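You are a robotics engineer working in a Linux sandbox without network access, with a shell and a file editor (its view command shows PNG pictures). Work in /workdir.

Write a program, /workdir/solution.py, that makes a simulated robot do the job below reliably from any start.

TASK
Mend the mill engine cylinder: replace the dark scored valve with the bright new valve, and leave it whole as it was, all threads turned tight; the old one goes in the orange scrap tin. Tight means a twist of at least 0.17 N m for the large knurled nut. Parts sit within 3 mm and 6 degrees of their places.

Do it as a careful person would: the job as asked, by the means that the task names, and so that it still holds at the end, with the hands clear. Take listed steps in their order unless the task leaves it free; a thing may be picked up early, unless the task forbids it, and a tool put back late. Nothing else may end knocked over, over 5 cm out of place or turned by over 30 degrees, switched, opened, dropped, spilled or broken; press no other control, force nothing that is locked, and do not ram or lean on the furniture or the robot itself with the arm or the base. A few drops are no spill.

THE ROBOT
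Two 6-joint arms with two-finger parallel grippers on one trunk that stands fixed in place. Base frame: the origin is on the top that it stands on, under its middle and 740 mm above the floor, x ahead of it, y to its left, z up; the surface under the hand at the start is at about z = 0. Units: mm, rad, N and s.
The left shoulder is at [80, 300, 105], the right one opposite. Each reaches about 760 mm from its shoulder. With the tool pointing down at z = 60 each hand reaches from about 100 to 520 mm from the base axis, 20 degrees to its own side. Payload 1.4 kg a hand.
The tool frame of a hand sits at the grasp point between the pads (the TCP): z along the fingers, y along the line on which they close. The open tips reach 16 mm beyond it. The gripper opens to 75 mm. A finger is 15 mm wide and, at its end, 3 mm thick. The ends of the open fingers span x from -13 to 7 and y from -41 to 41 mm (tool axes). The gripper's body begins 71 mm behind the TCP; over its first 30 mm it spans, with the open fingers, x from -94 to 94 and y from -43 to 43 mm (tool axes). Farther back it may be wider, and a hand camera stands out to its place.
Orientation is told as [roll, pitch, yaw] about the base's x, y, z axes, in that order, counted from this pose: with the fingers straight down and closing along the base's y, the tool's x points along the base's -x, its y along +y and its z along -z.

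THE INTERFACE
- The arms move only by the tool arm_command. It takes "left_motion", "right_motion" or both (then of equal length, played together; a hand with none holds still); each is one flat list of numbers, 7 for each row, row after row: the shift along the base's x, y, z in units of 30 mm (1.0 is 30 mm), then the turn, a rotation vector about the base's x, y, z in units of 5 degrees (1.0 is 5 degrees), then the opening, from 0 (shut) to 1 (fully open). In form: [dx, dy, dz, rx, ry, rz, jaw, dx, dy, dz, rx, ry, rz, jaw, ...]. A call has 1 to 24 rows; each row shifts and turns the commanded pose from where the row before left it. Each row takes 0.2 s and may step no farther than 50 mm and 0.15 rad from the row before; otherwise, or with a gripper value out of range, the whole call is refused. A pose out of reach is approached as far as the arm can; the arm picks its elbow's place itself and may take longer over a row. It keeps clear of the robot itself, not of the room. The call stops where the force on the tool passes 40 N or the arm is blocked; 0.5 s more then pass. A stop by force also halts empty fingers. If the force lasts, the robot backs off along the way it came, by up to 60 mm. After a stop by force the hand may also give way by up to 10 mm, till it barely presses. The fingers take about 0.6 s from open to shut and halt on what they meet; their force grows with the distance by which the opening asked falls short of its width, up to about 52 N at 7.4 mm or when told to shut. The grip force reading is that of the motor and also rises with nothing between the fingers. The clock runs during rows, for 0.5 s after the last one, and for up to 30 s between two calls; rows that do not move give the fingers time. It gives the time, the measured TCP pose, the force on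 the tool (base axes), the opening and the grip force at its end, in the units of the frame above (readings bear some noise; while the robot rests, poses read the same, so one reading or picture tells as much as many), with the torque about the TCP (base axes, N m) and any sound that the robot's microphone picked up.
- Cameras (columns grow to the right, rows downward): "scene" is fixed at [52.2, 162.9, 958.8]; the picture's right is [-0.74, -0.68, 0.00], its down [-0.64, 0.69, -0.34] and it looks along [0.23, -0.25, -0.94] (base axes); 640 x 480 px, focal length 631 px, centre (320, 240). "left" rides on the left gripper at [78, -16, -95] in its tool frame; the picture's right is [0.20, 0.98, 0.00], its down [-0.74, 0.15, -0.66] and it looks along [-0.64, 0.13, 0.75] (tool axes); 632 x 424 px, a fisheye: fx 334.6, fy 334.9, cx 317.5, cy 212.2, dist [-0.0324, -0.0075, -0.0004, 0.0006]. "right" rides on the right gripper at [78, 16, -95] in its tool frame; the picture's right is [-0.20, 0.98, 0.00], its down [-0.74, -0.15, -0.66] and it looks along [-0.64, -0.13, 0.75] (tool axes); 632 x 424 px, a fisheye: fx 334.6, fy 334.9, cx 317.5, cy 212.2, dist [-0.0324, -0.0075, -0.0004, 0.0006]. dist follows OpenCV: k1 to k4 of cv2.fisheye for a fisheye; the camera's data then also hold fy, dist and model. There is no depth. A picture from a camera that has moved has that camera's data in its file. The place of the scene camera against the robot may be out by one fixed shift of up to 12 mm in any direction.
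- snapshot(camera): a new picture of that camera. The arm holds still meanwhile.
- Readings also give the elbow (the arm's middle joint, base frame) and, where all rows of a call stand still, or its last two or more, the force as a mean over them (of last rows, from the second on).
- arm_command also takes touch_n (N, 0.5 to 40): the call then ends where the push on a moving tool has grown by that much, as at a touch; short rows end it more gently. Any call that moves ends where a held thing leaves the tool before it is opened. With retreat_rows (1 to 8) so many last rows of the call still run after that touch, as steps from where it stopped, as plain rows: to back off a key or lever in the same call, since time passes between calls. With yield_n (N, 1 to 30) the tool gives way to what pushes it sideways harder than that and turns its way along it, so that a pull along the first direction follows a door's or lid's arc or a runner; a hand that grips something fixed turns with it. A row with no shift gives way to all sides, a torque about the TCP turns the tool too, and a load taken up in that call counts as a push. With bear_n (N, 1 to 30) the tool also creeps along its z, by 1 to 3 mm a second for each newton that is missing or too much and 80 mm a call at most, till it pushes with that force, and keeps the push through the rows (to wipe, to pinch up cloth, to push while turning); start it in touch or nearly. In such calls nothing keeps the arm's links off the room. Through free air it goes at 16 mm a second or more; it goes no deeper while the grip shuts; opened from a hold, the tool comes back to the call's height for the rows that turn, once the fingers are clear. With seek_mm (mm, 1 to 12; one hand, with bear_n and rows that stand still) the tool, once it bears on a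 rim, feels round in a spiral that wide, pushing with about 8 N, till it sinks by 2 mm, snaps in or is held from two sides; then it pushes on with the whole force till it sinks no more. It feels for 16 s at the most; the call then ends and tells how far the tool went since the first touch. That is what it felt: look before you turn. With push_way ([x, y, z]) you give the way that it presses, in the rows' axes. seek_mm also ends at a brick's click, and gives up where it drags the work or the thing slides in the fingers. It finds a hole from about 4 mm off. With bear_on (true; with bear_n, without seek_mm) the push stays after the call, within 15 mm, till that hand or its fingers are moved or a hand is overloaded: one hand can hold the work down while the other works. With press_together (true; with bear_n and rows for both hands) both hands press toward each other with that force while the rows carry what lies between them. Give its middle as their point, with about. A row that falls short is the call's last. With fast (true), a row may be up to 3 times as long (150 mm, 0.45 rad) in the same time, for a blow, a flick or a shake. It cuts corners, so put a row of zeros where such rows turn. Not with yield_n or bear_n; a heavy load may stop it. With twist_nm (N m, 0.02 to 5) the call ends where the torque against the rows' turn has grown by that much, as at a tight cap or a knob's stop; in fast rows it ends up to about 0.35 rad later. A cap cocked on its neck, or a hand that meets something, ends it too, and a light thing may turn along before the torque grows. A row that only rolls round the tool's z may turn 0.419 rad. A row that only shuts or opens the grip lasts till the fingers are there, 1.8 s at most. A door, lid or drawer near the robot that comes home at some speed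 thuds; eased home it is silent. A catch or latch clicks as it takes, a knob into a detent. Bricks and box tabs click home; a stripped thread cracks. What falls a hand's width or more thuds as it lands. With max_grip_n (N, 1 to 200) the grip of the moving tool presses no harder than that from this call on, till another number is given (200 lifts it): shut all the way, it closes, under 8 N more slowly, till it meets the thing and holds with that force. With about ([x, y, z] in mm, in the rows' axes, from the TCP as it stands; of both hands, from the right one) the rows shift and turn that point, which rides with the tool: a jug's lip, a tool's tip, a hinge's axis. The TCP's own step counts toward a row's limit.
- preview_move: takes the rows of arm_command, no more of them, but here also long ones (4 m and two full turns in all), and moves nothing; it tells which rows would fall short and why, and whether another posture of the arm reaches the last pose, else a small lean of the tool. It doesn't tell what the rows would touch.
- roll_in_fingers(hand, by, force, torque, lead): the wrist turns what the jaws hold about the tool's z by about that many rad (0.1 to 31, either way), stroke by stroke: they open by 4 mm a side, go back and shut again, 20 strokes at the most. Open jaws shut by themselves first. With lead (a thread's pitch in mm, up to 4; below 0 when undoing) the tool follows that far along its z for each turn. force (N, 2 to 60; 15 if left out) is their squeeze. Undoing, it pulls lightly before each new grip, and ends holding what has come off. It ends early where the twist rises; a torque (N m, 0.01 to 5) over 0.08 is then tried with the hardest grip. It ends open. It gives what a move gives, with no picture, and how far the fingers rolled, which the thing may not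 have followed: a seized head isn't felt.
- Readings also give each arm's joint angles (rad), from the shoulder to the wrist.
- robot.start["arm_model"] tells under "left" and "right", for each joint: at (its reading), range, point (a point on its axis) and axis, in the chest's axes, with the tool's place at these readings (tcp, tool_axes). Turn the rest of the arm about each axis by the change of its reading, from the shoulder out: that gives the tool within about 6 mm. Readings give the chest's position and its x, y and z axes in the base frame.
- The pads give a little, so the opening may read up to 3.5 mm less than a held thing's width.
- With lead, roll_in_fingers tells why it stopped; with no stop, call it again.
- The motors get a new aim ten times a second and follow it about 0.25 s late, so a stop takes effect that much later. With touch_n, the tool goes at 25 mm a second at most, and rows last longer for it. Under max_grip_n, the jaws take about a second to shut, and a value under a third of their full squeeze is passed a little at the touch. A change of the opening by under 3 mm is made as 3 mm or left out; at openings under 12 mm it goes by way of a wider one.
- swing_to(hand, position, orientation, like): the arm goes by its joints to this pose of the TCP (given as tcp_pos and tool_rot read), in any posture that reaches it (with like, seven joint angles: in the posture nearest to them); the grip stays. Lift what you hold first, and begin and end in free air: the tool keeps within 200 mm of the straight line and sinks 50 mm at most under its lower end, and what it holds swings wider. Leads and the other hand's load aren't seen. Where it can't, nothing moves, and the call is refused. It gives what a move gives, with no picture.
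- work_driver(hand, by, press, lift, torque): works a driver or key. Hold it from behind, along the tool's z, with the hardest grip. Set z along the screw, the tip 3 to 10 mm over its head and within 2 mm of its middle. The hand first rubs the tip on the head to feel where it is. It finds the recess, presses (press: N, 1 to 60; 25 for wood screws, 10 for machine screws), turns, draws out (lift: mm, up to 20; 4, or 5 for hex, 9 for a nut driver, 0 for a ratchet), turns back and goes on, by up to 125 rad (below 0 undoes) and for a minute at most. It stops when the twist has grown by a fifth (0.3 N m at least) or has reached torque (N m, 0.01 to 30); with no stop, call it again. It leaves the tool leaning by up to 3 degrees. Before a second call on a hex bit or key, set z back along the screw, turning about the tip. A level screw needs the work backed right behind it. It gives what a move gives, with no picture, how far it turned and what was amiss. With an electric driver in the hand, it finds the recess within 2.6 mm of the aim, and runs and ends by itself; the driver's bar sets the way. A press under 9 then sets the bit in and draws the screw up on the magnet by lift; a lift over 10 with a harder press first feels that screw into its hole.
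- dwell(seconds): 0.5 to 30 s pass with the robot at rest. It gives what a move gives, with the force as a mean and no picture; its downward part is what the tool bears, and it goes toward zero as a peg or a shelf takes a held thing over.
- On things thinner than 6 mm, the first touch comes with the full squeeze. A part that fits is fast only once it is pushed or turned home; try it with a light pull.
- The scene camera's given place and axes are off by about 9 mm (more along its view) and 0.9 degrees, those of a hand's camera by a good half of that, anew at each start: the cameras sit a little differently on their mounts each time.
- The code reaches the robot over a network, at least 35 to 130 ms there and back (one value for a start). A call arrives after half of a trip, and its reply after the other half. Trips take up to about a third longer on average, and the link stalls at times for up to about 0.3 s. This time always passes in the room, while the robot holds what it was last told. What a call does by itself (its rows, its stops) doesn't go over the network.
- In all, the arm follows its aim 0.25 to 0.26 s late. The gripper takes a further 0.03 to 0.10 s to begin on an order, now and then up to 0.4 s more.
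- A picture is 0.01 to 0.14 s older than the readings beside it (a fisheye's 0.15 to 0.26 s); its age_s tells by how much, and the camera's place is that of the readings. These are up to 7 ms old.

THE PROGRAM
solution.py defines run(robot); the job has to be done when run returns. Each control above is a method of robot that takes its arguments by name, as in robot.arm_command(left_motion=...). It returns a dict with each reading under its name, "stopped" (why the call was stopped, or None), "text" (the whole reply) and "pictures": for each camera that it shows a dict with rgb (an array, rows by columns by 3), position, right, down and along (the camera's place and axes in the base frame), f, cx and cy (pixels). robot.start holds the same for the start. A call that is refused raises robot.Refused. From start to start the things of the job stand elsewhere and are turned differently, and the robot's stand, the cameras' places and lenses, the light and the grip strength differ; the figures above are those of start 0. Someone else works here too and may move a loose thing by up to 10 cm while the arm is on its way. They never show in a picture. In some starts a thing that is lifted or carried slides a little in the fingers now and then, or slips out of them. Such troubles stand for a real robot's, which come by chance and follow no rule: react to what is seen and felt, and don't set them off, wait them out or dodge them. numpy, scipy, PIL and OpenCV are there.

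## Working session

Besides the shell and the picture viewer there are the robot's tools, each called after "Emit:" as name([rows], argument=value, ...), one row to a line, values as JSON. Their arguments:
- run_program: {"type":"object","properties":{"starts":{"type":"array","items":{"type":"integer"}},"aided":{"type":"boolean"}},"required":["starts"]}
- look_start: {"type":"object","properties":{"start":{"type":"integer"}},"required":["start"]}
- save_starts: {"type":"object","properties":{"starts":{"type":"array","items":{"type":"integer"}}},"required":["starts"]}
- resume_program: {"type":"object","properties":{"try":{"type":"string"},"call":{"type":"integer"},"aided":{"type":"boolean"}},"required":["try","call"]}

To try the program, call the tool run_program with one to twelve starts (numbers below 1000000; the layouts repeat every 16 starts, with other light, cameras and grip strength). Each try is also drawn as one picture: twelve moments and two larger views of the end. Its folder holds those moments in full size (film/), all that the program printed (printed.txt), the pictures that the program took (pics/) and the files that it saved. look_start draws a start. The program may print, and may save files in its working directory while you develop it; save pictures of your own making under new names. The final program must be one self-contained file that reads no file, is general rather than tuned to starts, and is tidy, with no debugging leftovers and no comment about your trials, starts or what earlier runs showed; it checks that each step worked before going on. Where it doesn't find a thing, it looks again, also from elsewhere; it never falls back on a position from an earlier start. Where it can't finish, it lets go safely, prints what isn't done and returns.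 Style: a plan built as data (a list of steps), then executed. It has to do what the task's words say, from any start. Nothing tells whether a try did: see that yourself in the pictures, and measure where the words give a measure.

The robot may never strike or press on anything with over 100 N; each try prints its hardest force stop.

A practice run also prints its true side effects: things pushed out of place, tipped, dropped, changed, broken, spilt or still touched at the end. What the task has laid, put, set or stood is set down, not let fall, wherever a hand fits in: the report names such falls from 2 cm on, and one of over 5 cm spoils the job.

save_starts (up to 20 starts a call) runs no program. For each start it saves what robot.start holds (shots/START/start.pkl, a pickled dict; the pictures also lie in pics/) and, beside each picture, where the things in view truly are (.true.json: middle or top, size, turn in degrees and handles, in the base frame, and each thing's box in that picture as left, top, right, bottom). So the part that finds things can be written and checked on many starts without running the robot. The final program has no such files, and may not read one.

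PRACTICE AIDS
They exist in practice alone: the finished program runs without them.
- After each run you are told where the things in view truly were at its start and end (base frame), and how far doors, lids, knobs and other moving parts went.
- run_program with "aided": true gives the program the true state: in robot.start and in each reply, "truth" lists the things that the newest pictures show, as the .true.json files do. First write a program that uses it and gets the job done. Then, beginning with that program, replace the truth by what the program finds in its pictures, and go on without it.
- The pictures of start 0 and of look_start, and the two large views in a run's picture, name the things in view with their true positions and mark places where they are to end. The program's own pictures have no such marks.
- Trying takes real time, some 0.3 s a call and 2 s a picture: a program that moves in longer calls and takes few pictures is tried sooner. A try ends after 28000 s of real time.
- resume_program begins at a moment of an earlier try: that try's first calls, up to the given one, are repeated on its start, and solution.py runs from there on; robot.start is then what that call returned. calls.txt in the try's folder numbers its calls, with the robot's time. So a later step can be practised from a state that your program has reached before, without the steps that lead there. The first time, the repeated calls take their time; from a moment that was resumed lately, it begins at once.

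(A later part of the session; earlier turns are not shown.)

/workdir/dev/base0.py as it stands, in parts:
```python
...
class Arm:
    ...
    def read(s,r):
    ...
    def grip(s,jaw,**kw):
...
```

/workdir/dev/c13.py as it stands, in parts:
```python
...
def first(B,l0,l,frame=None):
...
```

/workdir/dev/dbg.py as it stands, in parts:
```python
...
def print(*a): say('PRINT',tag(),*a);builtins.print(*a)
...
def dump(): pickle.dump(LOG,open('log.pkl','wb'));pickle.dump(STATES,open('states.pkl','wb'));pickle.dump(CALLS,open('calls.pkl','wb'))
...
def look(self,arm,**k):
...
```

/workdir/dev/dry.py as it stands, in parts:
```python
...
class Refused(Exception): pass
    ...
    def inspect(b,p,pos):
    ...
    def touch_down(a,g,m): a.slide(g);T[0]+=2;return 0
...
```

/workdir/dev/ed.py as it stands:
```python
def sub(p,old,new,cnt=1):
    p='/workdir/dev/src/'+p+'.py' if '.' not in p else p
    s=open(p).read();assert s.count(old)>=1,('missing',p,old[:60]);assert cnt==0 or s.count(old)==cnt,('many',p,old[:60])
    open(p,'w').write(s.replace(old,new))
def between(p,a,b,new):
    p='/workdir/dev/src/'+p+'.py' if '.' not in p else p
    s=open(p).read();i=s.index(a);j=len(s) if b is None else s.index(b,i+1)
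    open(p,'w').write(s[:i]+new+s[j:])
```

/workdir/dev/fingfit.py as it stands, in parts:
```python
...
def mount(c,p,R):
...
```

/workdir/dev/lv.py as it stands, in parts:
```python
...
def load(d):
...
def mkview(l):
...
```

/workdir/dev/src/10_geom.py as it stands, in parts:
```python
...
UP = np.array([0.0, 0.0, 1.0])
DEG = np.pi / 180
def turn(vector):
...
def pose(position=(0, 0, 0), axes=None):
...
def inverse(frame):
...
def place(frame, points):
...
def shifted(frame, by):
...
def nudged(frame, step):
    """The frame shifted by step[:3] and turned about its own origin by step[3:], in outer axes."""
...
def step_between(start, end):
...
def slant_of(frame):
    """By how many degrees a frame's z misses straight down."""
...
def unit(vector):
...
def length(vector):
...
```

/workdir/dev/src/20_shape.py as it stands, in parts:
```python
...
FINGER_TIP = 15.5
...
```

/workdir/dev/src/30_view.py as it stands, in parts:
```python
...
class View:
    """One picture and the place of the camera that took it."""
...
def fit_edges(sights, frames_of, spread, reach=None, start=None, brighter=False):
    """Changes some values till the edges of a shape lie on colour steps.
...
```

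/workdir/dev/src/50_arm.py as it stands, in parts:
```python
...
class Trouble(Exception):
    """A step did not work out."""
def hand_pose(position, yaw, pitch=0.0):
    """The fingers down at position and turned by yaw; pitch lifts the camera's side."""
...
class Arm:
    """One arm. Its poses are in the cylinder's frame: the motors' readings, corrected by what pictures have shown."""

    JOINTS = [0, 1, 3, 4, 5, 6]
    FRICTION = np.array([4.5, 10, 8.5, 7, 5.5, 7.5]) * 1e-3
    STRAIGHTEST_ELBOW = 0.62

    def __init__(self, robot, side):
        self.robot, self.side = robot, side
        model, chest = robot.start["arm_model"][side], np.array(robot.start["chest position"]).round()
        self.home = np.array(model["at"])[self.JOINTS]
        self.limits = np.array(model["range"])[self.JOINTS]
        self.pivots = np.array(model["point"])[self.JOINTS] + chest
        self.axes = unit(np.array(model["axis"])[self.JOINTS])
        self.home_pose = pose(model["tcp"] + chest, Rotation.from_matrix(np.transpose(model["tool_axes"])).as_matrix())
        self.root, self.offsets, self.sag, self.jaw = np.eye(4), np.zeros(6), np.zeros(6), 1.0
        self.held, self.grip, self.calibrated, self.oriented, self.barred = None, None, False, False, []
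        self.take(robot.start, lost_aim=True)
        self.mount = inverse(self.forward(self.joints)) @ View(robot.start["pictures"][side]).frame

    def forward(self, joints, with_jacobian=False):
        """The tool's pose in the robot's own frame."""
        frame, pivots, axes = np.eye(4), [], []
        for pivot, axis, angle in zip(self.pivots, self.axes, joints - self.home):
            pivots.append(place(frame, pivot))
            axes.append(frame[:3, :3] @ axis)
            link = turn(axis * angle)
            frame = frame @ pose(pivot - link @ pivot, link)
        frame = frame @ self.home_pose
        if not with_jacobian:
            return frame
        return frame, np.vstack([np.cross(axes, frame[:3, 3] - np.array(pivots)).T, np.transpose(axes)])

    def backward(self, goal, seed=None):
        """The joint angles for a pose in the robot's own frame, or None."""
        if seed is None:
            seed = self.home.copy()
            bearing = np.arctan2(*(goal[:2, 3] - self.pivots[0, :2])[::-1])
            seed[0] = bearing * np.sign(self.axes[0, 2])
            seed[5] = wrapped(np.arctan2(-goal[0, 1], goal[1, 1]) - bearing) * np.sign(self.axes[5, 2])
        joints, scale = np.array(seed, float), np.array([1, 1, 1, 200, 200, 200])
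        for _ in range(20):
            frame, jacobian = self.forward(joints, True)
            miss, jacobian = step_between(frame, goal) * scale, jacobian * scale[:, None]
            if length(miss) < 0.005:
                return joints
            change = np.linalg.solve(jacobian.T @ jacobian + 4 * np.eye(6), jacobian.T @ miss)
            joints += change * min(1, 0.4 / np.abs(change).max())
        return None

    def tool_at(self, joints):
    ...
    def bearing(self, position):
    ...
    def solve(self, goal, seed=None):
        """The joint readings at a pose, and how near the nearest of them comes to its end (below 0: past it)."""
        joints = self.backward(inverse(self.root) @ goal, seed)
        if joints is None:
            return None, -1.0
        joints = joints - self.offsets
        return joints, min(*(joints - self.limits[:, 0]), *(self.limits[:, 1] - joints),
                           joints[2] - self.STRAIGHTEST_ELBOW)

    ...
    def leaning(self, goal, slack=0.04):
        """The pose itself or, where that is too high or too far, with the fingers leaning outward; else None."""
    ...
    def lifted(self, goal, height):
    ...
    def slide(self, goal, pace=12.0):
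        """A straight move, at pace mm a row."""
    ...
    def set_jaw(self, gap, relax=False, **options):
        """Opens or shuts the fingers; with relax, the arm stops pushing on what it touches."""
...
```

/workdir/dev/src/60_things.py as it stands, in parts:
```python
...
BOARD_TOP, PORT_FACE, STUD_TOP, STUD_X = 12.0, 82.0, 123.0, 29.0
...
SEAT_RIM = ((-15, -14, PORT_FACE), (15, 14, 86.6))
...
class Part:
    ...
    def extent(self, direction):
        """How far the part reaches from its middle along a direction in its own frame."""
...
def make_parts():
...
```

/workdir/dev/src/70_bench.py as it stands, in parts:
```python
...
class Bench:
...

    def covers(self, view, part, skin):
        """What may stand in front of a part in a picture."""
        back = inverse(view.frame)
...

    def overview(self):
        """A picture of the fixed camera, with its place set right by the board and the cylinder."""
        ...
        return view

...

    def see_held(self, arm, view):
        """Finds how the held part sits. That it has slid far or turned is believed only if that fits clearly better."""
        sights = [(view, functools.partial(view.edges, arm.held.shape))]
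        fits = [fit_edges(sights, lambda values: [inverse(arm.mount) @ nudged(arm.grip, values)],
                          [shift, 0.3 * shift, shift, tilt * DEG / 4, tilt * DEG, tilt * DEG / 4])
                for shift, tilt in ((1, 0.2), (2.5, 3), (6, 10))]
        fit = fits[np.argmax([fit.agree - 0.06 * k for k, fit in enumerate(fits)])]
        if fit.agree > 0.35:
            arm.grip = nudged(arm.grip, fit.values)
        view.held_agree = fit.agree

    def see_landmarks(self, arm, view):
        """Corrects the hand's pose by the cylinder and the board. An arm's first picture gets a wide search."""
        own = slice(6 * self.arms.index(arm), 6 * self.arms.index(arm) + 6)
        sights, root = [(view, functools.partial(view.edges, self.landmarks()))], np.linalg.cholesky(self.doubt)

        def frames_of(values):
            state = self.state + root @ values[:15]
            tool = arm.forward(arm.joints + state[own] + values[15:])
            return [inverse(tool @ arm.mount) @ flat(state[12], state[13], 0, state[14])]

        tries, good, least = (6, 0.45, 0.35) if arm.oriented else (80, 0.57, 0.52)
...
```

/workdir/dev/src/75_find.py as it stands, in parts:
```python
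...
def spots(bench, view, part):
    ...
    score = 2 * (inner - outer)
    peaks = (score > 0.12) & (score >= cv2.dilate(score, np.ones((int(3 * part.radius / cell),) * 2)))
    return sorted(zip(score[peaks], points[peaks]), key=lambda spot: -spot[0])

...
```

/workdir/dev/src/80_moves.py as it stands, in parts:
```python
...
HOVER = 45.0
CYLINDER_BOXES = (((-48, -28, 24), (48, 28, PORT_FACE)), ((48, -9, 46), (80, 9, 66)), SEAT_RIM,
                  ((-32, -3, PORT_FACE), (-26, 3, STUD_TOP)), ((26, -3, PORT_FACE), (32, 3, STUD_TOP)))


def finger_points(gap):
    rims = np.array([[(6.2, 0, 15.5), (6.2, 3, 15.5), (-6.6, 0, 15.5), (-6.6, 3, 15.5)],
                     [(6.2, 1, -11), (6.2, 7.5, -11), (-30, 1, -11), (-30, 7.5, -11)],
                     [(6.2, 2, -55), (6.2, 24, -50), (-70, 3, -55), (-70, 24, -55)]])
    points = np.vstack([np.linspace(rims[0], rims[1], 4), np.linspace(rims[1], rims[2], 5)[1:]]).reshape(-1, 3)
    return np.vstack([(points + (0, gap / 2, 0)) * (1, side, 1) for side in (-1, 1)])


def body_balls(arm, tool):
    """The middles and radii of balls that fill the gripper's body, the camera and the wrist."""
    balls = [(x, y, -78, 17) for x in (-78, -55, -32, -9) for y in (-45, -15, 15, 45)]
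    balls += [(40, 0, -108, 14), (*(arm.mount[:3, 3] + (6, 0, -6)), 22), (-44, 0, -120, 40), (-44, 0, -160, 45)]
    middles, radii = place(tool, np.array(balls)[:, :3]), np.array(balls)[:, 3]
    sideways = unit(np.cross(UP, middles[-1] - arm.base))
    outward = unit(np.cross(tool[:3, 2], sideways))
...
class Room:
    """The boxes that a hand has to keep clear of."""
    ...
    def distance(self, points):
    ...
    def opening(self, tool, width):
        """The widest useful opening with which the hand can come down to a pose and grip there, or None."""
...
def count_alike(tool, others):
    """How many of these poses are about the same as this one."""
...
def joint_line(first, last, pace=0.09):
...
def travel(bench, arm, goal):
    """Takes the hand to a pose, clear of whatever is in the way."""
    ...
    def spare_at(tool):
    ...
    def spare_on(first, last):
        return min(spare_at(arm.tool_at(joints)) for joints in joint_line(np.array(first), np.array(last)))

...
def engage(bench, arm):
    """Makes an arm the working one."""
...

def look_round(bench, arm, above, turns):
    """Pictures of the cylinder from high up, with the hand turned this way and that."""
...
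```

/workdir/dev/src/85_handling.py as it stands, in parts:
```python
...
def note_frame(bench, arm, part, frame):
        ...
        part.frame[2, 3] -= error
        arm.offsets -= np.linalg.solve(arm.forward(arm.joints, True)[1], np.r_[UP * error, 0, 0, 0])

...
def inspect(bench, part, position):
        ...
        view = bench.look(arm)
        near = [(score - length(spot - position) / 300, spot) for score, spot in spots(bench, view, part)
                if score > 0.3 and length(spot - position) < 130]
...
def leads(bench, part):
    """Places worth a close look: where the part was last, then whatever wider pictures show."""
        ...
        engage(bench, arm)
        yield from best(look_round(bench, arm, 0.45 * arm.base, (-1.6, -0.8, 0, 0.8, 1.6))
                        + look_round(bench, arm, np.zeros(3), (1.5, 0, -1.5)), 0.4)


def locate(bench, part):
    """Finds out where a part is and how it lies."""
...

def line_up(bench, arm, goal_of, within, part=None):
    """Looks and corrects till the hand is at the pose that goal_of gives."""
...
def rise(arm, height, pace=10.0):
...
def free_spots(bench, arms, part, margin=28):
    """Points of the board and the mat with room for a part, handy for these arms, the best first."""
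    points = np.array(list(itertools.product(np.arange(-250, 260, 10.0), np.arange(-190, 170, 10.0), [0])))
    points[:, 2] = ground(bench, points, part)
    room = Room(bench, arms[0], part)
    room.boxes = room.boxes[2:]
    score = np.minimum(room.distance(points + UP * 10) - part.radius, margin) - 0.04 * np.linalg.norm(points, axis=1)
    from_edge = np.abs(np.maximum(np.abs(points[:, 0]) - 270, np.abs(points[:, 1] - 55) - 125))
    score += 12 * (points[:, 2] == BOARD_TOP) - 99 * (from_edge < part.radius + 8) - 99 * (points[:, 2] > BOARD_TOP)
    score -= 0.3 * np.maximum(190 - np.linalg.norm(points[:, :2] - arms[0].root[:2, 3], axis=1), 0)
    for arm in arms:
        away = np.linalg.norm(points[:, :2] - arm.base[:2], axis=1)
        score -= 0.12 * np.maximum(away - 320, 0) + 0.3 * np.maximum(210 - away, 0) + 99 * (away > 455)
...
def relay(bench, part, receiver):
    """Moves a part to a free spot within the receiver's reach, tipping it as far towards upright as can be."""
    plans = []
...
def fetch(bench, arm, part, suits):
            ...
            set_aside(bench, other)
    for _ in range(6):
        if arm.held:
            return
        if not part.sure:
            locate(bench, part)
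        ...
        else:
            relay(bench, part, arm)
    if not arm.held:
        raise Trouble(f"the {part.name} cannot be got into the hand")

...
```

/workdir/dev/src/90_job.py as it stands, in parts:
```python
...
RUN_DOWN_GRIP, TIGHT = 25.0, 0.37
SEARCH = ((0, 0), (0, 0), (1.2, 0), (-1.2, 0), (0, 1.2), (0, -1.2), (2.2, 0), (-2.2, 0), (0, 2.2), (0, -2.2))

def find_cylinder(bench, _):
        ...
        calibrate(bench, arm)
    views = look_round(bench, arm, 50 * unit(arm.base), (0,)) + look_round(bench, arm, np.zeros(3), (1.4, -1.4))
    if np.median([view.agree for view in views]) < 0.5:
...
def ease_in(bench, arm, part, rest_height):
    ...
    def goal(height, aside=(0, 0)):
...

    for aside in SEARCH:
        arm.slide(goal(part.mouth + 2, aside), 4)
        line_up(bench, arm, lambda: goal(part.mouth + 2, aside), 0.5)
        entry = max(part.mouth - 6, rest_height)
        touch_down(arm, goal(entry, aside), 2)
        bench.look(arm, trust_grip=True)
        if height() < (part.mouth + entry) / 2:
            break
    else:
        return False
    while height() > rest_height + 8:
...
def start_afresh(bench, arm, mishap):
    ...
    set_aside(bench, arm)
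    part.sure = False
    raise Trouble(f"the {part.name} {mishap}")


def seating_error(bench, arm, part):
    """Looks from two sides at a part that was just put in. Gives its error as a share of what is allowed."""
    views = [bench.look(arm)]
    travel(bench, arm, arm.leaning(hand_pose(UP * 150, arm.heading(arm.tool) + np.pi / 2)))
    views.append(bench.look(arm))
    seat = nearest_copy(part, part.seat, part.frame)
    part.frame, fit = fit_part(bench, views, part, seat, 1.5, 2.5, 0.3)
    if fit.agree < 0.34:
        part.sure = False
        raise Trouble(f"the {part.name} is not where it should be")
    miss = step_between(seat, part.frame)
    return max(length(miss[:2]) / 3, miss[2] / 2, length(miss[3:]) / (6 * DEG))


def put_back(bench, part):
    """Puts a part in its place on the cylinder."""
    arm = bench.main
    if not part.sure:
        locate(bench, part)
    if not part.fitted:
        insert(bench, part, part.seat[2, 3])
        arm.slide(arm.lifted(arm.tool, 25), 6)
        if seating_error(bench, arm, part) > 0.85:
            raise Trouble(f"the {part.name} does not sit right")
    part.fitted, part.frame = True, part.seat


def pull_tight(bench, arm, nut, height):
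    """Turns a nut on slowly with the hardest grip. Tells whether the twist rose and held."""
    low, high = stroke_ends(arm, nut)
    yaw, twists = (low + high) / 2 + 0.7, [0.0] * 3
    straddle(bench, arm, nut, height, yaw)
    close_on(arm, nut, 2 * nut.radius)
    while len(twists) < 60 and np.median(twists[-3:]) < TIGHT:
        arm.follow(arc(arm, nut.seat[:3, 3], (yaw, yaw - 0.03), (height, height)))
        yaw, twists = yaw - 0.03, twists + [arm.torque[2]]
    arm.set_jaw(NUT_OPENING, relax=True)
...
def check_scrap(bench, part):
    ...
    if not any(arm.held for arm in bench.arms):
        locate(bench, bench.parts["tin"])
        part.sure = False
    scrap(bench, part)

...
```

```bash
cd /workdir/dev; ls old; cp -r src old/src_018; python - <<'E'
exec(open('ed.py').read())
# --- self clearance
between('50_arm','    def forward(self, joints, with_jacobian=False):','    def backward(','''    def chain(self, joints):
        """The tool's pose, a point of each joint's axis and these axes, in the robot's own frame."""
        frame, pivots, axes = np.eye(4), [], []
        for pivot, axis, angle in zip(self.pivots, self.axes, joints - self.home):
            pivots.append(place(frame, pivot))
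            axes.append(frame[:3, :3] @ axis)
            link = turn(axis * angle)
            frame = frame @ pose(pivot - link @ pivot, link)
        return frame @ self.home_pose, np.array(pivots), np.array(axes)

    def forward(self, joints):
        return self.chain(joints)[0]

    def with_jacobian(self, joints):
        frame, pivots, axes = self.chain(joints)
        return frame, np.vstack([np.cross(axes, frame[:3, 3] - pivots).T, axes.T])

    def own_room(self, joints):
        """How far the hand's body is from the middle line of the upper arm."""
        frame, (_, shoulder, elbow, *_), _ = self.chain(joints)
        balls, line = place(frame, self.balls[:, :3]) - shoulder, elbow - shoulder
        beside = balls - np.outer(np.clip(balls @ line / (line @ line), 0, 1), line)
        return (np.linalg.norm(beside, axis=1) - self.balls[:, 3]).min()

''')
sub('50_arm','self.forward(joints, True)','self.with_jacobian(joints)')
sub('85_handling','arm.forward(arm.joints, True)[1]','arm.with_jacobian(arm.joints)[1]')
sub('50_arm','    STRAIGHTEST_ELBOW = 0.62\n','    STRAIGHTEST_ELBOW, LEAST_OWN_ROOM = 0.62, 70.0\n')
sub('50_arm','''View(robot.start["pictures"][side]).frame
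''','''View(robot.start["pictures"][side]).frame
        self.balls = np.array([(x, y, -78, 17) for x in (-78, -55, -32, -9) for y in (-45, -15, 15, 45)]
                              + [(*(self.mount[:3, 3] + (6, 0, -6)), 22), (40, 0, -108, 14), (-44, 0, -120, 40),
                                 (-44, 0, -160, 45)])
''')
sub('50_arm','''                           joints[2] - self.STRAIGHTEST_ELBOW)''','''                           joints[2] - self.STRAIGHTEST_ELBOW,
                           max(-0.05, (self.own_room(joints) - self.LEAST_OWN_ROOM) / 100))''')
between('80_moves','    balls = [(x, y, -78, 17)','    sideways =','''    middles, radii = place(tool, arm.balls[:, :3]), arm.balls[:, 3]
''')
between('80_moves','def finger_points','def body_balls','''def finger_points(gap):
    rims = np.array([[(6.2, 0, 15.5), (6.2, 3, 15.5), (-6.6, 0, 15.5), (-6.6, 3, 15.5)],
                     [(6.2, 1, -11), (6.2, 7.5, -11), (-30, 1, -11), (-30, 7.5, -11)],
                     [(6.2, 2, -55), (6.2, 24, -50), (-70, 3, -55), (-70, 24, -55)]])
    rims = np.concatenate([rims, [[0.7 * rim[1] + 0.3 * rim[3], 0.35 * rim[1] + 0.65 * rim[3]] for rim in rims]], 1)
    points = np.vstack([np.linspace(rims[0], rims[1], 4), np.linspace(rims[1], rims[2], 5)[1:]]).reshape(-1, 3)
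    return np.vstack([(points + (0, gap / 2, 0)) * (1, side, 1) for side in (-1, 1)])


''')
sub('80_moves','''CYLINDER_BOXES = (((-48, -28, 24), (48, 28, PORT_FACE)), ((48, -9, 46), (80, 9, 66)), SEAT_RIM,
                  ((-32,''','''CYLINDER_BOXES = (((-48, -28, 24), (48, 28, PORT_FACE)), ((48, -9, 46), (57, 9, 65)), ((57, -4, 52), (78, 4, 60)),
                  SEAT_RIM, ((-32,''')
E
grep -n "forward(" src/*.py dbg.py | head -20; python - <<'E'
exec(open("/workdir/dev/dv.py").read())
# check own_room on logged calls
import re
bad=[];allr=[]
for d in sorted(glob.glob('/workdir/runs/01[348]_*')):
    s=int(d.split('start')[1])%16
    st=pickle.load(open(f'/workdir/shots/{s}/start.pkl','rb'))
    class R: start=st
    A={k:Arm(R,k) for k in('left','right')}
    if not os.path.exists(d+'/calls.pkl'): continue
    C=pickle.load(open(d+'/calls.pkl','rb'));txt=open(d+'/log.txt').read()
    ns={int(m) for m in re.findall(r'!#(\d+).*meet the robot',txt)}
    for c in C:
        r=A[c['side']].own_room(c['path'][-1]);m=min(A[c['side']].own_room(j) for j in c['path'][::3]) if c['n'] in ns else 0
        if c['n'] in ns: bad.append((round(r),round(m)))
        elif r<85: allr.append((round(r),[b for b in c['by'] if b in('calibrate','inspect','grasp','put_down','look_round','retire','straddle')][:1]))
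print(sorted(bad));print(collections.Counter((a//3*3,tuple(b)) for a,b in allr).most_common(30))
E
```

```text
src1
src_013
src_014
src/50_arm.py:33:        self.mount = inverse(self.forward(self.joints)) @ View(robot.start["pictures"][side]).frame
src/50_arm.py:48:    def forward(self, joints):
src/50_arm.py:80:        return self.root @ self.forward(joints + self.offsets)
src/50_arm.py:150:            size = np.linalg.norm(step_between(self.forward(start), self.forward(joints)).reshape(2, 3), axis=1)
src/50_arm.py:154:                step = step_between(self.forward(aims[-2]), self.forward(aims[-1]))
src/70_bench.py:114:            tool = arm.forward(arm.joints + state[own] + values[15:])
[(26, 30), (48, 48), (48, 48), (49, 49), (50, 50), (50, 53), (52, 24), (58, 58), (59, 20), (59, 59), (59, 62), (68, 26), (71, 30), (74, 71)]
[((69, ('calibrate',)), 112), ((48, ('grasp',)), 47), ((51, ('grasp',)), 23), ((69, ('inspect',)), 17), ((72, ('inspect',)), 16), ((81, ('grasp',)), 13), ((72, ('calibrate',)), 12), ((72, ('grasp',)), 12), ((81, ('look_round',)), 12), ((54, ('grasp',)), 12), ((45, ('grasp',)), 12), ((78, ('grasp',)), 10), ((69, ('grasp',)), 9), ((75, ('grasp',)), 7), ((84, ('grasp',)), 6), ((66, ('calibrate',)), 4), ((78, ('inspect',)), 4), ((81, ('put_down',)), 3), ((75, ('put_down',)), 3), ((72, ('put_down',)), 3), ((78, ('look_round',)), 2), ((75, ('look_round',)), 2), ((84, ('put_down',)), 2), ((63, ('grasp',)), 2), ((30, ('grasp',)), 2), ((69, ()), 1), ((81, ()), 1), ((78, ('put_down',)), 1), ((72, ()), 1), ((39, ('inspect',)), 1)]
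```

```bash
cd /workdir/dev; cat th.py; cat ins.py | head -30
```

```text
from ti import *
def samples(pats):
    out={}
    for d in sorted(sum([glob.glob('/workdir/runs/'+a+'*') for a in pats],[])):
        L=[l for l in load(d) if 'parts' in l];C=pickle.load(open(d+'/calls.pkl','rb'));byn={c['n']:c for c in C}
        for a,l in zip(L,L[1:]):
            if l['held'] and not a['held'] and l['side']==a['side']:
                c=next((c for c in C if a['n']<c['n']<l['n'] and 'close_on' in c['by']),None)
                f=l['parts'][l['held']][0]
                if c is None or ('nut' in l['held'] and f[2,3]>100): continue
                st=pickle.load(open('/workdir/shots/0/start.pkl','rb'))
                class R: start=st
                A=Arm(R,l['side']);A.root=a['root'];A.offsets=a['after']
                g=inverse(A.tool_at(c['j']))@f;g[1,3]=0
                if length(g[:3,3]-l['grip'][:3,3])<4: out.setdefault(l['held'].replace('rear ','').replace('front ',''),[]).append((l,g))
    return out
def bias(S,shape):
    R=[]
    for l,g in S:
        v=mkview(l);fit=fit_edges([(v,functools.partial(v.edges,shape))],lambda x:[inverse(l['mount'])@nudged(g,x)],[5,5,5,.01,.03,.01],4)
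        ray=unit(g[:3,3]-l['mount'][:3,3]);up=unit(np.cross((0,1,0),ray));R.append([fit.values[:3]@ray,fit.values[:3]@up,fit.values[1],fit.values[4]/DEG,fit.agree])
    return np.array(R)
if __name__=='__main__':
    S=samples(['014','018']);P=make_parts();pickle.dump(S,open('/tmp/held.pkl','wb'))
    for k,s in S.items():
        R=bias(s,P['rear nut' if k=='nut' else k].shape);print(k,len(R),'along,across,y,pitch,agree: med',np.median(R,0),'sd',R.std(0))
import sys,re,glob,collections
R=collections.defaultdict(list)
for d in sorted(sum([glob.glob('/workdir/runs/'+a+'*') for a in sys.argv[1:]],[])):
    k=0;step=''
    for l in open(d+'/log.txt'):
        if l.startswith('==='): step=' '.join(l.split()[3:5]).split('#')[0].replace('rear ','').replace('front ','')
        if l.startswith(('  grasp','===','PRINT')): k=0
        if l.startswith('    touch_down'): k+=1
        if l.startswith('  insert') and ('RAISED' not in l or 'go in' in l): R[step].append('%d%s'%(k-1,'X' if 'RAISED' in l else ''))
for k,v in R.items(): print(k,*v)
```

```bash
cd /workdir/dev; cat > te.py <<'E'
from ti import *
def episodes(pats):
    out=[]
    for d in sorted(sum([glob.glob('/workdir/runs/'+a+'*') for a in pats],[])):
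        L=[l for l in load(d) if 'parts' in l];C=pickle.load(open(d+'/calls.pkl','rb'))
        st=pickle.load(open('/workdir/shots/0/start.pkl','rb'))
        class R: start=st
        for i,(a,l) in enumerate(zip(L,L[1:])):
            if l['held'] and not a['held'] and l['side']==a['side']:
                c=next((c for c in C if a['n']<c['n']<l['n'] and 'close_on' in c['by']),None)
                f=l['parts'][l['held']][0]
                if c is None or ('nut' in l['held'] and f[2,3]>100): continue
                A=Arm(R,l['side']);A.root=a['root'];A.offsets=a['after']
                g=inverse(A.tool_at(c['j']))@f;g[1,3]=0
                seq=list(itertools.takewhile(lambda m:m['held']==l['held'],L[i+1:]))
                if length(g[:3,3]-l['grip'][:3,3])<14: out.append((os.path.basename(d),l['held'],g,seq[:12]))
    return out
HY=((1,0.1,0.2),(2.5,2.5,3),(6,6,10))
def held_fits(view,mount,shape,grip):
    ray=unit((grip[:3,3]-mount[:3,3])*(1,0,1));ways=np.array([np.cross((0,1,0),ray),(0,1,0),ray])
    gof=lambda v:nudged(grip,np.r_[v[:3]@ways,v[3:]])
    fits=[fit_edges([(view,functools.partial(view.edges,shape))],lambda v:[inverse(mount)@gof(v)],[s,.3*s,d,t*DEG/4,t*DEG,t*DEG/4]) for s,d,t in HY]
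    return fits,gof
if __name__=='__main__':
    E=episodes(['013','014','018']);P=make_parts();R=collections.defaultdict(list)
    for d,name,g,seq in E:
        g0=g.copy()
        for l in seq:
            fits,gof=held_fits(mkview(l),l['mount'],P[name].shape,g)
            R[name.split()[-1] if 'nut' in name else name].append((d,l['n'],[f.agree for f in fits],[f.values for f in fits],step_between(g0,g)))
            fit=fits[np.argmax([f.agree-0.1*k for k,f in enumerate(fits)])]
            if fit.agree>.35: g=gof(fit.values)
    pickle.dump(dict(R),open('/tmp/te.pkl','wb'))
    for k,r in R.items():
        a=np.array([x[2] for x in r]);print(k,len(r),'agree0 pct',np.percentile(a[:,0],[2,10,50]),'gain1',np.percentile(a[:,1]-a[:,0],[50,90,97,100]),'gain2',np.percentile(a[:,2]-a[:,0],[50,90,97,100]))
        for x in r:
            if x[2][1]-x[2][0]>.1 or x[2][2]-x[2][0]>.14: print('   ',x[0],x[1],np.array(x[2]),(x[3][1][[0,2,4]]*[1,1,57]).round(1),(x[3][2][[0,2,4]]*[1,1,57]).round(1))
E
OMP_NUM_THREADS=1 timeout 550 python te.py 2>&1 | cut -c1-150 | head -90
```

```text
plate 164 agree0 pct [0.53 0.66 0.75] gain1 [0.02 0.07 0.14 0.26] gain2 [0.02 0.07 0.14 0.29]
    013_start51 238 [0.52 0.79 0.79] [ 2.   1.9 -2.6] [ 2.   1.9 -2.6]
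    013_start60 224 [0.46 0.71 0.75] [ 3.   4.3 -3.5] [ 3.1  5.9 -4.6]
    013_start61 427 [0.59 0.72 0.72] [ 2.2  0.6 -1.1] [ 2.2  0.5 -1.1]
    013_start61 429 [0.67 0.79 0.79] [ 0.6 -0.4 -1. ] [ 0.6 -0.3 -1. ]
    014_start71 230 [0.66 0.77 0.76] [ 0.2  2.  -1. ] [ 0.2  2.  -1. ]
    014_start71 486 [0.52 0.75 0.74] [ 2.1  0.3 -0.8] [ 2.1  0.3 -0.8]
    014_start74 587 [0.53 0.72 0.72] [ 1.4  1.6 -2.4] [ 1.4  1.5 -2.3]
    014_start75 508 [0.49 0.64 0.64] [ 2.1  0.9 -1.4] [ 2.1  1.  -1.4]
    018_start81 247 [0.69 0.81 0.81] [ 0.  -1.  -0.3] [ 0.  -1.  -0.3]
chest 196 agree0 pct [0.52 0.67 0.74] gain1 [0.02 0.1  0.16 0.45] gain2 [0.02 0.1  0.16 0.45]
    013_start48 250 [0.68 0.79 0.79] [-0.2  1.3 -0.4] [-0.2  1.4 -0.5]
    013_start53 277 [0.63 0.75 0.75] [-0.3  1.4 -0.2] [-0.3  1.5 -0.3]
    013_start56 365 [0.55 0.8  0.8 ] [ 0.9  1.4 -1.5] [ 0.9  1.4 -1.5]
    013_start59 268 [0.52 0.71 0.71] [-0.4  1.9 -0.6] [-0.4  1.9 -0.6]
    014_start62 269 [0.67 0.79 0.79] [-0.3  1.3 -0.4] [-0.3  1.3 -0.4]
    014_start64 410 [0.69 0.79 0.79] [ 0.7  1.1 -0.7] [ 0.7  1.2 -0.7]
    014_start71 256 [0.61 0.74 0.73] [-0.4  1.8 -0.6] [-0.4  1.9 -0.7]
    014_start74 529 [0.35 0.8  0.8 ] [2.3 3.5 0.2] [2.3 3.6 0.2]
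    014_start75 466 [0.36 0.75 0.75] [ 2.7  2.9 -2. ] [ 2.7  2.9 -2. ]
    018_start83 253 [0.61 0.77 0.77] [-0.7  1.6 -0.4] [-0.7  1.6 -0.4]
    018_start87 256 [0.61 0.76 0.76] [-0.3  1.5 -0.4] [-0.3  1.5 -0.4]
    018_start87 410 [0.47 0.78 0.78] [-1.5 -1.6 -0.8] [-1.5 -1.6 -0.8]
    018_start91 230 [0.6  0.75 0.75] [-0.6  1.6 -0.7] [-0.6  1.7 -0.7]
    018_start91 399 [0.68 0.79 0.79] [-0.4 -0.5 -1. ] [-0.4 -0.5 -1. ]
    018_start91 401 [0.47 0.76 0.76] [ 1.6  2.1 -1.9] [ 1.6  2.1 -1.9]
old valve 55 agree0 pct [0.5  0.55 0.63] gain1 [0.03 0.06 0.1  0.26] gain2 [0.03 0.06 0.11 0.28]
    014_start74 309 [0.61 0.73 0.73] [ 1.   0.5 -3.8] [ 1.   0.5 -3.9]
    018_start89 382 [0.37 0.63 0.65] [-2.6  2.6  2.9] [-2.6  3.8  3.2]
new valve 263 agree0 pct [0.42 0.54 0.63] gain1 [0.03 0.11 0.17 0.6 ] gain2 [0.04 0.11 0.19 0.6 ]
    013_start51 333 [0.49 0.66 0.66] [-0.1  2.5  2.4] [-0.1  2.7  2.6]
    013_start55 389 [0.59 0.72 0.71] [-0.6 -2.3  1.7] [-0.6 -2.6  1.6]
    013_start55 454 [0.57 0.74 0.75] [ 2.2 -1.8  3.2] [ 2.2 -2.   3.3]
    013_start56 328 [0.54 0.67 0.67] [0.5 2.8 3.5] [0.6 3.2 3.7]
    013_start58 325 [0.56 0.74 0.74] [-1.2 -2.5  2.3] [-1.2 -2.6  2.3]
    013_start59 393 [0.38 0.44 0.69] [-1.6 -0.4 -2.2] [-6.3  3.6 -2.7]
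    013_start59 395 [0.53 0.76 0.79] [0.2 1.1 6. ] [0.2 1.5 6.3]
    013_start60 375 [0.56 0.69 0.69] [-0.6 -4.1  2.1] [-0.7 -5.   2. ]
    014_start64 385 [0.57 0.68 0.68] [-0.1 -0.1  3.3] [-0.1  0.1  3.4]
    014_start71 398 [0.54 0.65 0.66] [-0.1 -0.7  4.8] [ 0.  -0.9  5.4]
    014_start74 502 [0.51 0.65 0.65] [-0.  -1.4  3.8] [ 0.1 -2.4  4.5]
    014_start75 304 [0.65 0.8  0.8 ] [ 0.7 -0.9  3. ] [ 0.7 -1.   3.1]
    014_start75 334 [0.44 0.47 0.67] [-1.8 -0.2 -1.2] [-6.6  4.6 -2.2]
    014_start75 359 [0.45 0.58 0.58] [-1.7  1.9  1.5] [-1.7  3.2  1.7]
    014_start75 361 [0.69 0.81 0.84] [ 0.6 -5.1 -2.2] [ 0.5 -6.9 -2.6]
    014_start75 416 [0.22 0.44 0.76] [-2.4 -2.4 -2.1] [-7.2  6.4  5.1]
    018_start80 342 [0.33 0.75 0.75] [-2.3  0.8  1.9] [-2.3  1.2  2.2]
    018_start81 341 [0.41 0.67 0.67] [-2.6 -1.4 -1.1] [-2.6 -1.5 -1.1]
    018_start81 386 [0.53 0.66 0.64] [ 0.2 -1.5  4.5] [0.6 0.3 6.7]
    018_start81 557 [0.56 0.67 0.68] [-0.2  0.8  3. ] [-0.2  0.9  3.1]
    018_start84 451 [0.58 0.72 0.72] [0.8 4.6 6. ] [0.8 5.1 6.1]
    018_start84 506 [0.51 0.63 0.62] [ 0.8 -2.2  4.9] [ 0.8 -2.5  0.2]
    018_start85 423 [0.58 0.74 0.72] [-0.5 -3.5  1.8] [-0.5 -3.8  1.8]
    018_start87 322 [0.23 0.82 0.82] [-4.1 -0.1 -0.8] [-4.1 -0.  -0.8]
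    018_start90 332 [0.62 0.74 0.75] [ 0.3 -2.3  2.6] [ 0.3 -2.3  2.7]
    018_start91 297 [0.66 0.82 0.82] [-0.9 -3.2  2.4] [-0.9 -3.4  2.5]
    018_start91 325 [0.38 0.72 0.72] [-2.8 -0.4 -1.9] [-2.8 -0.4 -2.1]
    018_start91 327 [0.55 0.73 0.73] [-0.   0.7  4.2] [0.  0.9 4.3]
    018_start93 289 [0.62 0.73 0.73] [-1.  -1.   2.8] [-1.  -1.1  2.9]
    018_start94 394 [0.56 0.67 0.68] [ 0.3 -1.6  2.1] [ 0.5 -0.7  3.1]
    018_start94 577 [0.64 0.74 0.75] [0.6 0.4 3.8] [0.6 0.4 4. ]
nut 255 agree0 pct [0.72 0.78 0.88] gain1 [0.01 0.04 0.07 0.13] gain2 [0.02 0.04 0.07 0.15]
    018_start90 686 [0.74 0.88 0.88] [0.2 2.1 0.1] [0.2 2.3 0.1]
    018_start94 752 [0.68 0.8  0.8 ] [-0.2 -1.9  0.1] [-0.2 -2.2  0.2]
    018_start94 855 [0.55 0.68 0.7 ] [0.6 0.6 3.4] [0.6 1.9 3.9]
```

```bash
cd /workdir/dev; python - <<'E'
exec(open('ed.py').read())
sub('80_moves','''        return min(spare_at(arm.tool_at(joints)) for joints in joint_line(np.array(first), np.array(last)))''',
'''        return min(min(spare_at(arm.tool_at(joints)), arm.own_room(joints) - 55)
                   for joints in joint_line(np.array(first), np.array(last)))''')
between('70_bench','    def covers(','    def overview','''    def loose(self, but=None):
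        """The parts that have been seen lying about."""
        return [part for part in self.parts.values() if part.frame is not None and not part.fitted and part is not but
                and all(part is not arm.held for arm in self.arms)]

    def covers(self, view, part, skin):
        """What is known to stand in front of a part in a picture."""
        back, held = inverse(view.frame), [arm.held for arm in self.arms]
        others = [other for other in self.parts.values() if other.sure and other not in [part, self.parts["tin"], *held]]
        return [(self.cylinder, back, skin)] + [(other.shape, back @ other.frame, skin) for other in others]

''')
between('70_bench','    def see_held(','    def see_landmarks','''    def see_held(self, arm, view):
        """Finds how the held part sits. That it has slid is believed only if that fits clearly better.

        A picture tells little about how far away a small part is, so that is left as it was unless it has slid far.
        """
        ray = unit((arm.grip[:3, 3] - arm.mount[:3, 3]) * (1, 0, 1))
        ways, depth = np.array([np.cross((0, 1, 0), ray), (0, 1, 0), ray]), 2.5 if arm.held.radius > 30 else 0.1

        def grip_of(values):
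            return nudged(arm.grip, np.r_[values[:3] @ ways, values[3:]])

        sights = [(view, functools.partial(view.edges, arm.held.shape))]
        fits = [fit_edges(sights, lambda values: [inverse(arm.mount) @ grip_of(values)],
                          [shift, 0.3 * shift, deep, tilt * DEG / 4, tilt * DEG, tilt * DEG / 4])
                for shift, deep, tilt in ((1, 0.4 * depth, 0.2), (2.5, depth, 3), (6, 6, 10))]
        fit = fits[np.argmax(np.array([fit.agree for fit in fits]) - (0, 0.07, 0.2))]
        if fit.agree > 0.35:
            arm.grip = grip_of(fit.values)
        view.held_agree = fit.agree

''')
sub('75_find','int(3 * part.radius / cell)','int(2.2 * part.radius / cell)')
sub('85_handling','score - length(spot - position) / 300','score - length(spot - position) / 100')
between('85_handling','def locate(','def line_up','''def neighbours(bench, part, within):
    """The loose parts, other than the tin, that lie close to a part."""
    return [other for other in bench.loose(but=part) if part.frame is not None and other.name != "tin"
            and length((other.frame - part.frame)[:2, 3]) < part.radius + other.radius + within]


def locate(bench, part):
    """Finds out where a part is and how it lies, and looks again at the parts that it may have struck."""
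    struck, tried = neighbours(bench, part, 30), []
    for doubtful in [part, *struck]:
        doubtful.sure = doubtful.fitted = False
    for position in leads(bench, part):
        if all(length(position - earlier) > 12 for earlier in tried):
            tried.append(position)
            if inspect(bench, part, position):
                break
    else:
        for other in bench.loose():
            other.sure = False
        raise Trouble(f"the {part.name} is nowhere to be seen")
    for other in dict.fromkeys(struck + neighbours(bench, part, 30)):
        other.sure = False
        inspect(bench, other, other.frame[:3, 3])


''')
sub('85_handling','''    for arm in arms:
        away =''','''    for other in bench.loose(but=part):
        there = other.frame[:2, 3]
        apart = np.minimum(np.arccos(unit(points[:, :2]) @ unit(there)), np.pi / 2)
        beside = np.minimum(np.linalg.norm(points[:, :2], axis=1), length(there)) * np.sin(apart)
        score += 0.35 * np.minimum(beside - other.radius - part.radius - 12, 0)
    for arm in arms:
        away =''')
sub('85_handling','''    """Points of the board and the mat with room for a part, handy for these arms, the best first."""''',
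'''    """Points of the board and the mat with room for a part, handy for these arms, the best first.

    Seen from the cylinder they lie beside the other parts, so that no part is carried over another.
    """''')
sub('85_handling','''    """Moves a part to a free spot within the receiver's reach, tipping it as far towards upright as can be."""''',
'''    """Moves a part to a free spot in the receiver's reach, tipping it towards upright. Tells whether a hand could."""''')
sub('85_handling','''            part.sure = False
            return
    raise Trouble(f"neither hand can take the {part.name}")
''','''            part.sure = False
            return True
    return False


def pushes(bench, arm, part, by):
    """Level pushes that would take a part farther out into the open, as (cost, way, the hand's pose behind it)."""
    middle, room, above_ground = part.frame[:3, 3], Room(bench, arm, part), Room(bench, arm, part)
    above_ground.boxes = room.boxes[2:]
    corners = place(part.frame, np.array(list(itertools.product((-1, 0, 1), repeat=3))) * part.half) + 2 * UP
    leans = [np.zeros(3)] + [tilt * DEG * way for tilt in (-30, 30) for way in np.eye(3)[:2]]
    for angle in np.arange(0, 360, 15) * DEG:
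        way = turn((0, 0, angle))[:, 0]
        path = [room.distance(corners + way * along).min() for along in np.linspace(0, by, 6)]
        if min(path) > min(path[0], 1.5) - 2.5:
            gain = min(above_ground.distance((middle + way * by)[None])[0] - part.radius, 30)
            behind = middle - way * (part.extent(way @ part.frame[:3, :3]) + 13)
            for height, lean, turned in itertools.product((-1.5, 3.5), leans, range(-90, 91, 30)):
                axes = turn(lean) @ hand_pose(behind, arm.bearing(behind) + turned * DEG)[:3, :3]
                tool = pose(behind + UP * height - FINGER_TIP * axes[:, 2], axes)
                yield (0.3 * slant_of(tool) + height + 0.03 * abs(turned) - gain
                       + 30 * count_alike(tool, part.missed + arm.barred)), way, tool


def shove(bench, part, by=40.0):
    """Pushes a part that no hand can take out into the open with the fingertips."""
    for arm in sorted(bench.arms, key=lambda arm: arm is not bench.main):
        before, after = Room(bench, arm), Room(bench, arm, part)
        for _, way, tool in sorted(pushes(bench, arm, part, by + 10), key=lambda push: push[0]):
            if before.opening(tool, 0) and all(after.opening(shifted(tool, way * k * by), 0) for k in (0.4, 0.8, 1.2)):
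                part.missed.append(tool)
                engage(bench, arm)
                arm.set_jaw(9)
                travel(bench, arm, arm.lifted(tool, HOVER))
                bench.look(arm)
                arm.slide(tool, 5)
                line_up(bench, arm, lambda: tool, 1.5)
                part.frame, part.sure = shifted(part.frame, way * by), False
                arm.slide(shifted(tool, way * 1.2 * by), 3)
                arm.slide(shifted(tool, way * by), 3)
                return rise(arm, HOVER)
    part.sure = False
    raise Trouble(f"neither hand can get at the {part.name}")
''')
sub('85_handling','''    for _ in range(6):
        if arm.held:
            return
        if not part.sure:''','''    for _ in range(8):
        if arm.held:
            return
        if not part.sure:''')
sub('85_handling','''        else:
            relay(bench, part, arm)
''','''        elif not any(relay(bench, thing, arm) for thing in [part] + neighbours(bench, part, 12) if thing.sure):
            shove(bench, part)
''')
sub('90_job','SEARCH = ((0, 0), (0, 0), (1.2, 0), (-1.2, 0), (0, 1.2), (0, -1.2), (2.2, 0), (-2.2, 0), (0, 2.2), (0, -2.2))',
 'SEARCH = ((0, 0), (0, 0), (1.2, 0), (-1.2, 0), (0, 1.2), (0, -1.2), (2.2, 0), (-2.2, 0), (0, 0), (0, 2.2), (0, -2.2))')
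sub('90_job','''    for aside in SEARCH:
''','''    entry = max(part.mouth - 6, rest_height)
    entered = (part.mouth + entry) / 2
    for aside in SEARCH:
''')
sub('90_job','''        entry = max(part.mouth - 6, rest_height)
        touch_down(arm, goal(entry, aside), 2)
        bench.look(arm, trust_grip=True)
        if height() < (part.mouth + entry) / 2:
            break
''','''        touch_down(arm, goal(entry, aside), 2)
        bench.look(arm, trust_grip=True)
        if height() < entered:
            break
        entered = max(entered, min(height() - 3.2, part.mouth - 1))
''')
sub('90_job','''        locate(bench, bench.parts["tin"])
        part.sure = False
''','''        locate(bench, bench.parts["tin"])
''')
E
OMP_NUM_THREADS=1 python dry.py 0 1 2 3 4 5 6 7 > /tmp/d1.txt 2>&1 & OMP_NUM_THREADS=1 python dry.py 8 9 10 11 12 13 14 15 > /tmp/d2.txt 2>&1; wait; cat /tmp/d1.txt /tmp/d2.txt | cut -c1-260
```

```text
0 OK 651s cpu 15 rea>l[-120, 0] fro>l[-120, 60] pla>l[-60, 120] che>l[-70, -130] see tin l see new r old>l[200, 75]/26 new>r[150, -40] see new l see tin l see old r
1 OK 599s cpu 9 rea>l[-20, 100] fro>l[-120, 30] pla>l[-110, 120] che>l[-210, 20] see tin l old>l[200, 75]/5 see new l see tin l see old l
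2 OK 595s cpu 9 rea>l[-120, 0] fro>l[-120, 60] pla>l[-30, -130] che>l[-60, 120] see tin l old>l[200, 75]/20 see new l see tin l see old l
3 OK 601s cpu 9 rea>l[-120, 0] fro>l[-120, 60] pla>l[-60, 120] che>l[-70, -130] see tin l old>l[200, 75]/20 see new l grasp new/5+0 grasp che/0+2 see tin l see old l
4 OK 595s cpu 9 rea>l[-120, 0] fro>l[-120, 60] pla>l[-30, -130] che>l[-60, 120] see tin l old>l[164, 71]/17 see new l see tin l see old l
5 OK 635s cpu 13 rea>l[-120, 0] fro>l[-120, 60] pla>l[-30, -130] che>l[-60, 120] see tin l old>l[200, 75]/20 see new l grasp new/30+0 new>l[-220, 40]/40 see new l see tin l see old l
6 OK 595s cpu 9 rea>l[-120, 0] fro>l[-120, 60] pla>l[-30, -130] che>l[-60, 120] see tin l old>l[200, 75]/20 see new l see tin l see old l
7 OK 672s cpu 20 rea>l[-120, 0] fro>l[-120, 60] pla>l[-30, -130] che>l[-60, 120] see tin l old>l[200, 75]/20 see new l grasp new/40+0 new>l[-220, 40]/40 see new l grasp new/40+0 new>l[-220, 40]/40 see new l see tin l see old l
8 OK 596s cpu 9 rea>l[-120, 0] fro>l[-120, 60] pla>l[-30, -130] che>l[-60, 120] see tin l old>l[200, 75]/20 see new l see tin l see old l
9 OK 599s cpu 9 rea>l[-120, 0] fro>l[-120, 60] pla>l[-30, -130] che>l[-60, 120] see tin l old>l[153, 67]/9 see new l grasp new/32+0 see tin l see old l
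10 OK 594s cpu 10 rea>l[-120, 0] fro>l[-120, 60] pla>l[10, -130] che>l[-60, 120] see tin l old>l[200, 75]/10 see new l grasp new/10+0 see tin l see old l
11 OK 632s cpu 12 rea>l[-60, 100] fro>l[-120, 20] pla>l[-150, 120] che>l[20, 120] see tin l old>l[200, 75]/17 see new l grasp new/5+0 new>l[-240, 70]/5 see new l see tin l see old l
12 OK 595s cpu 9 rea>l[-120, 0] fro>l[-120, 60] pla>l[-30, -130] che>l[-60, 120] see tin l old>l[200, 75]/20 see new l see tin l see old l
13 OK 597s cpu 8 rea>l[-120, 0] fro>l[-120, 60] pla>l[-30, -130] che>l[-60, 120] see tin l old>l[200, 75]/20 see new l grasp new/10+0 see tin l see old l
14 OK 593s cpu 10 rea>l[-120, 0] fro>l[-120, 60] pla>l[10, -130] che>l[-60, 120] see tin l old>l[151, 66] see new l see tin l see old l
Traceback (most recent call last):
  File "/workdir/dev/dry.py", line 59, in go
    engage(B,B.main)
    ~~~~~~^^^^^^^^^^
  File "/workdir/dev/src/80_moves.py", line 182, in engage
    look_round(bench, arm, 70 * unit(arm.base), (0, -0.7, 0.7))
    ~~~~~~~~~~^^^^^^^^^^^^^^^^^^^^^^^^^^^^^^^^^^^^^^^^^^^^^^^^^
  File "/workdir/dev/src/80_moves.py", line 191, in look_round
    travel(bench, arm, arm.leaning(hand_pose((*above[:2], 165), yaw)))
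    ~~~~~~^^^^^^^^^^^^^^^^^^^^^^^^^^^^^^^^^^^^^^^^^^^^^^^^^^^^^^^^^^^^
  File "/workdir/dev/src/80_moves.py", line 124, in travel
    arm.joints_for(goal)
    ~~~~~~~~~~~~~~^^^^^^
  File "/workdir/dev/src/50_arm.py", line 120, in joints_for
    raise Trouble(f"the {self.side} hand cannot reach its goal")
Trouble: the left hand cannot reach its goal

During handling of the above exception, another exception occurred:

Traceback (most recent call last):
  File "/workdir/dev/dry.py", line 66, in <module>
    for s in LAY: go(s,verbose=len(LAY)==1)
                  ~~^^^^^^^^^^^^^^^^^^^^^^^
  File "/workdir/dev/dry.py", line 62, in go
    except Trouble as e: ok='FAIL %s %s: %s'%(step.__name__,n,e);verbose and traceback.print_exc()
                                              ^^^^
UnboundLocalError: cannot access local variable 'step' where it is not associated with a value
```

```bash
cd /workdir/dev; python - <<'E'
exec(open('ed.py').read())
between('80_moves','def look_round(',None,'''def look_round(bench, arm, towards_base, turns):
    """Pictures from high over the cylinder, or some way towards the arm's base, with the hand turned about."""
    above, views = unit(arm.base) * min(towards_base, length(arm.base) - 185), []
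    for yaw in arm.bearing(above) + np.array(turns):
        tool = arm.leaning(hand_pose((*above[:2], 165), yaw))
        if tool is not None:
            travel(bench, arm, tool)
            views.append(bench.look(arm))
    return views
''')
sub('80_moves','look_round(bench, arm, 70 * unit(arm.base), (0, -0.7, 0.7))','look_round(bench, arm, 70, (0, -0.7, 0.7))')
sub('85_handling','''look_round(bench, arm, 0.45 * arm.base, (-1.6''','''look_round(bench, arm, 0.45 * length(arm.base), (-1.6''')
sub('85_handling','''look_round(bench, arm, np.zeros(3), (1.5''','''look_round(bench, arm, 0, (1.5''')
sub('90_job','look_round(bench, arm, 50 * unit(arm.base), (0,)) + look_round(bench, arm, np.zeros(3), (1.4, -1.4))','look_round(bench, arm, 50, (0,)) + look_round(bench, arm, 0, (1.4, -1.4))')
sub('85_handling','score += 0.35 * np.minimum(beside - other.radius - part.radius - 12, 0)','score += 0.3 * np.minimum(beside - 0.75 * (other.radius + part.radius) - 14, 0)')
sub('85_handling','score += 12 * (points[:, 2] == BOARD_TOP)','score += 16 * (points[:, 2] == BOARD_TOP)')
sub('85_handling',''' - 0.04 * np.linalg.norm(points, axis=1)
''',''' - 0.04 * np.linalg.norm(points, axis=1)
    score -= 0.04 * np.maximum(points[:, 1], -40)
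''')
E
OMP_NUM_THREADS=1 python dry.py 0 1 2 3 4 5 6 7 > /tmp/d1.txt 2>&1 & OMP_NUM_THREADS=1 python dry.py 8 9 10 11 12 13 14 15 > /tmp/d2.txt 2>&1; wait; cat /tmp/d1.txt /tmp/d2.txt | cut -c1-90
```

```text
0 OK 654s cpu 15 rea>l[-120, -30] fro>l[-120, 30] pla>l[-110, 120] che>l[-210, 20] see tin
1 OK 599s cpu 10 rea>l[-120, 30] fro>l[-20, 100] pla>l[-130, 120] che>l[-210, 20] see tin 
2 OK 593s cpu 9 rea>l[-120, -40] fro>l[-120, 20] pla>l[-130, 110] che>l[-30, -130] see tin
3 OK 600s cpu 9 rea>l[-120, -40] fro>l[-120, 20] pla>l[-130, 110] che>l[-210, -10] see tin
4 OK 595s cpu 9 rea>l[-120, -40] fro>l[-120, 20] pla>l[-130, 110] che>l[-30, -130] see tin
5 OK 630s cpu 14 rea>l[-120, -40] fro>l[-120, 20] pla>l[-130, 110] che>l[-30, -130] see ti
6 OK 593s cpu 9 rea>l[-120, -40] fro>l[-120, 20] pla>l[-130, 110] che>l[-30, -130] see tin
7 OK 669s cpu 20 rea>l[-120, -40] fro>l[-120, 20] pla>l[-130, 110] che>l[-30, -130] see ti
8 OK 594s cpu 9 rea>l[-120, -40] fro>l[-120, 20] pla>l[-130, 110] che>l[-30, -130] see tin
9 OK 598s cpu 9 rea>l[-120, -40] fro>l[-120, 20] pla>l[-130, 110] che>l[-30, -130] see tin
10 OK 594s cpu 10 rea>l[-120, -20] fro>l[-120, 40] pla>l[10, -130] che>l[-90, 120] see tin
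11 OK 647s cpu 16 rea>l[-120, 10] fro>l[-120, 70] pla>l[-50, 120] che>l[-210, 70] see tin 
12 OK 594s cpu 9 rea>l[-120, -40] fro>l[-120, 20] pla>l[-130, 110] che>l[-30, -130] see ti
13 OK 596s cpu 9 rea>l[-120, -40] fro>l[-120, 20] pla>l[-130, 110] che>l[-30, -130] see ti
14 OK 593s cpu 11 rea>l[-120, -20] fro>l[-120, 40] pla>l[10, -130] che>l[-90, 120] see tin
15 OK 592s cpu 10 rea>l[120, -40] fro>l[-120, 30] pla>l[-110, 120] che>l[10, 120] see tin 
```

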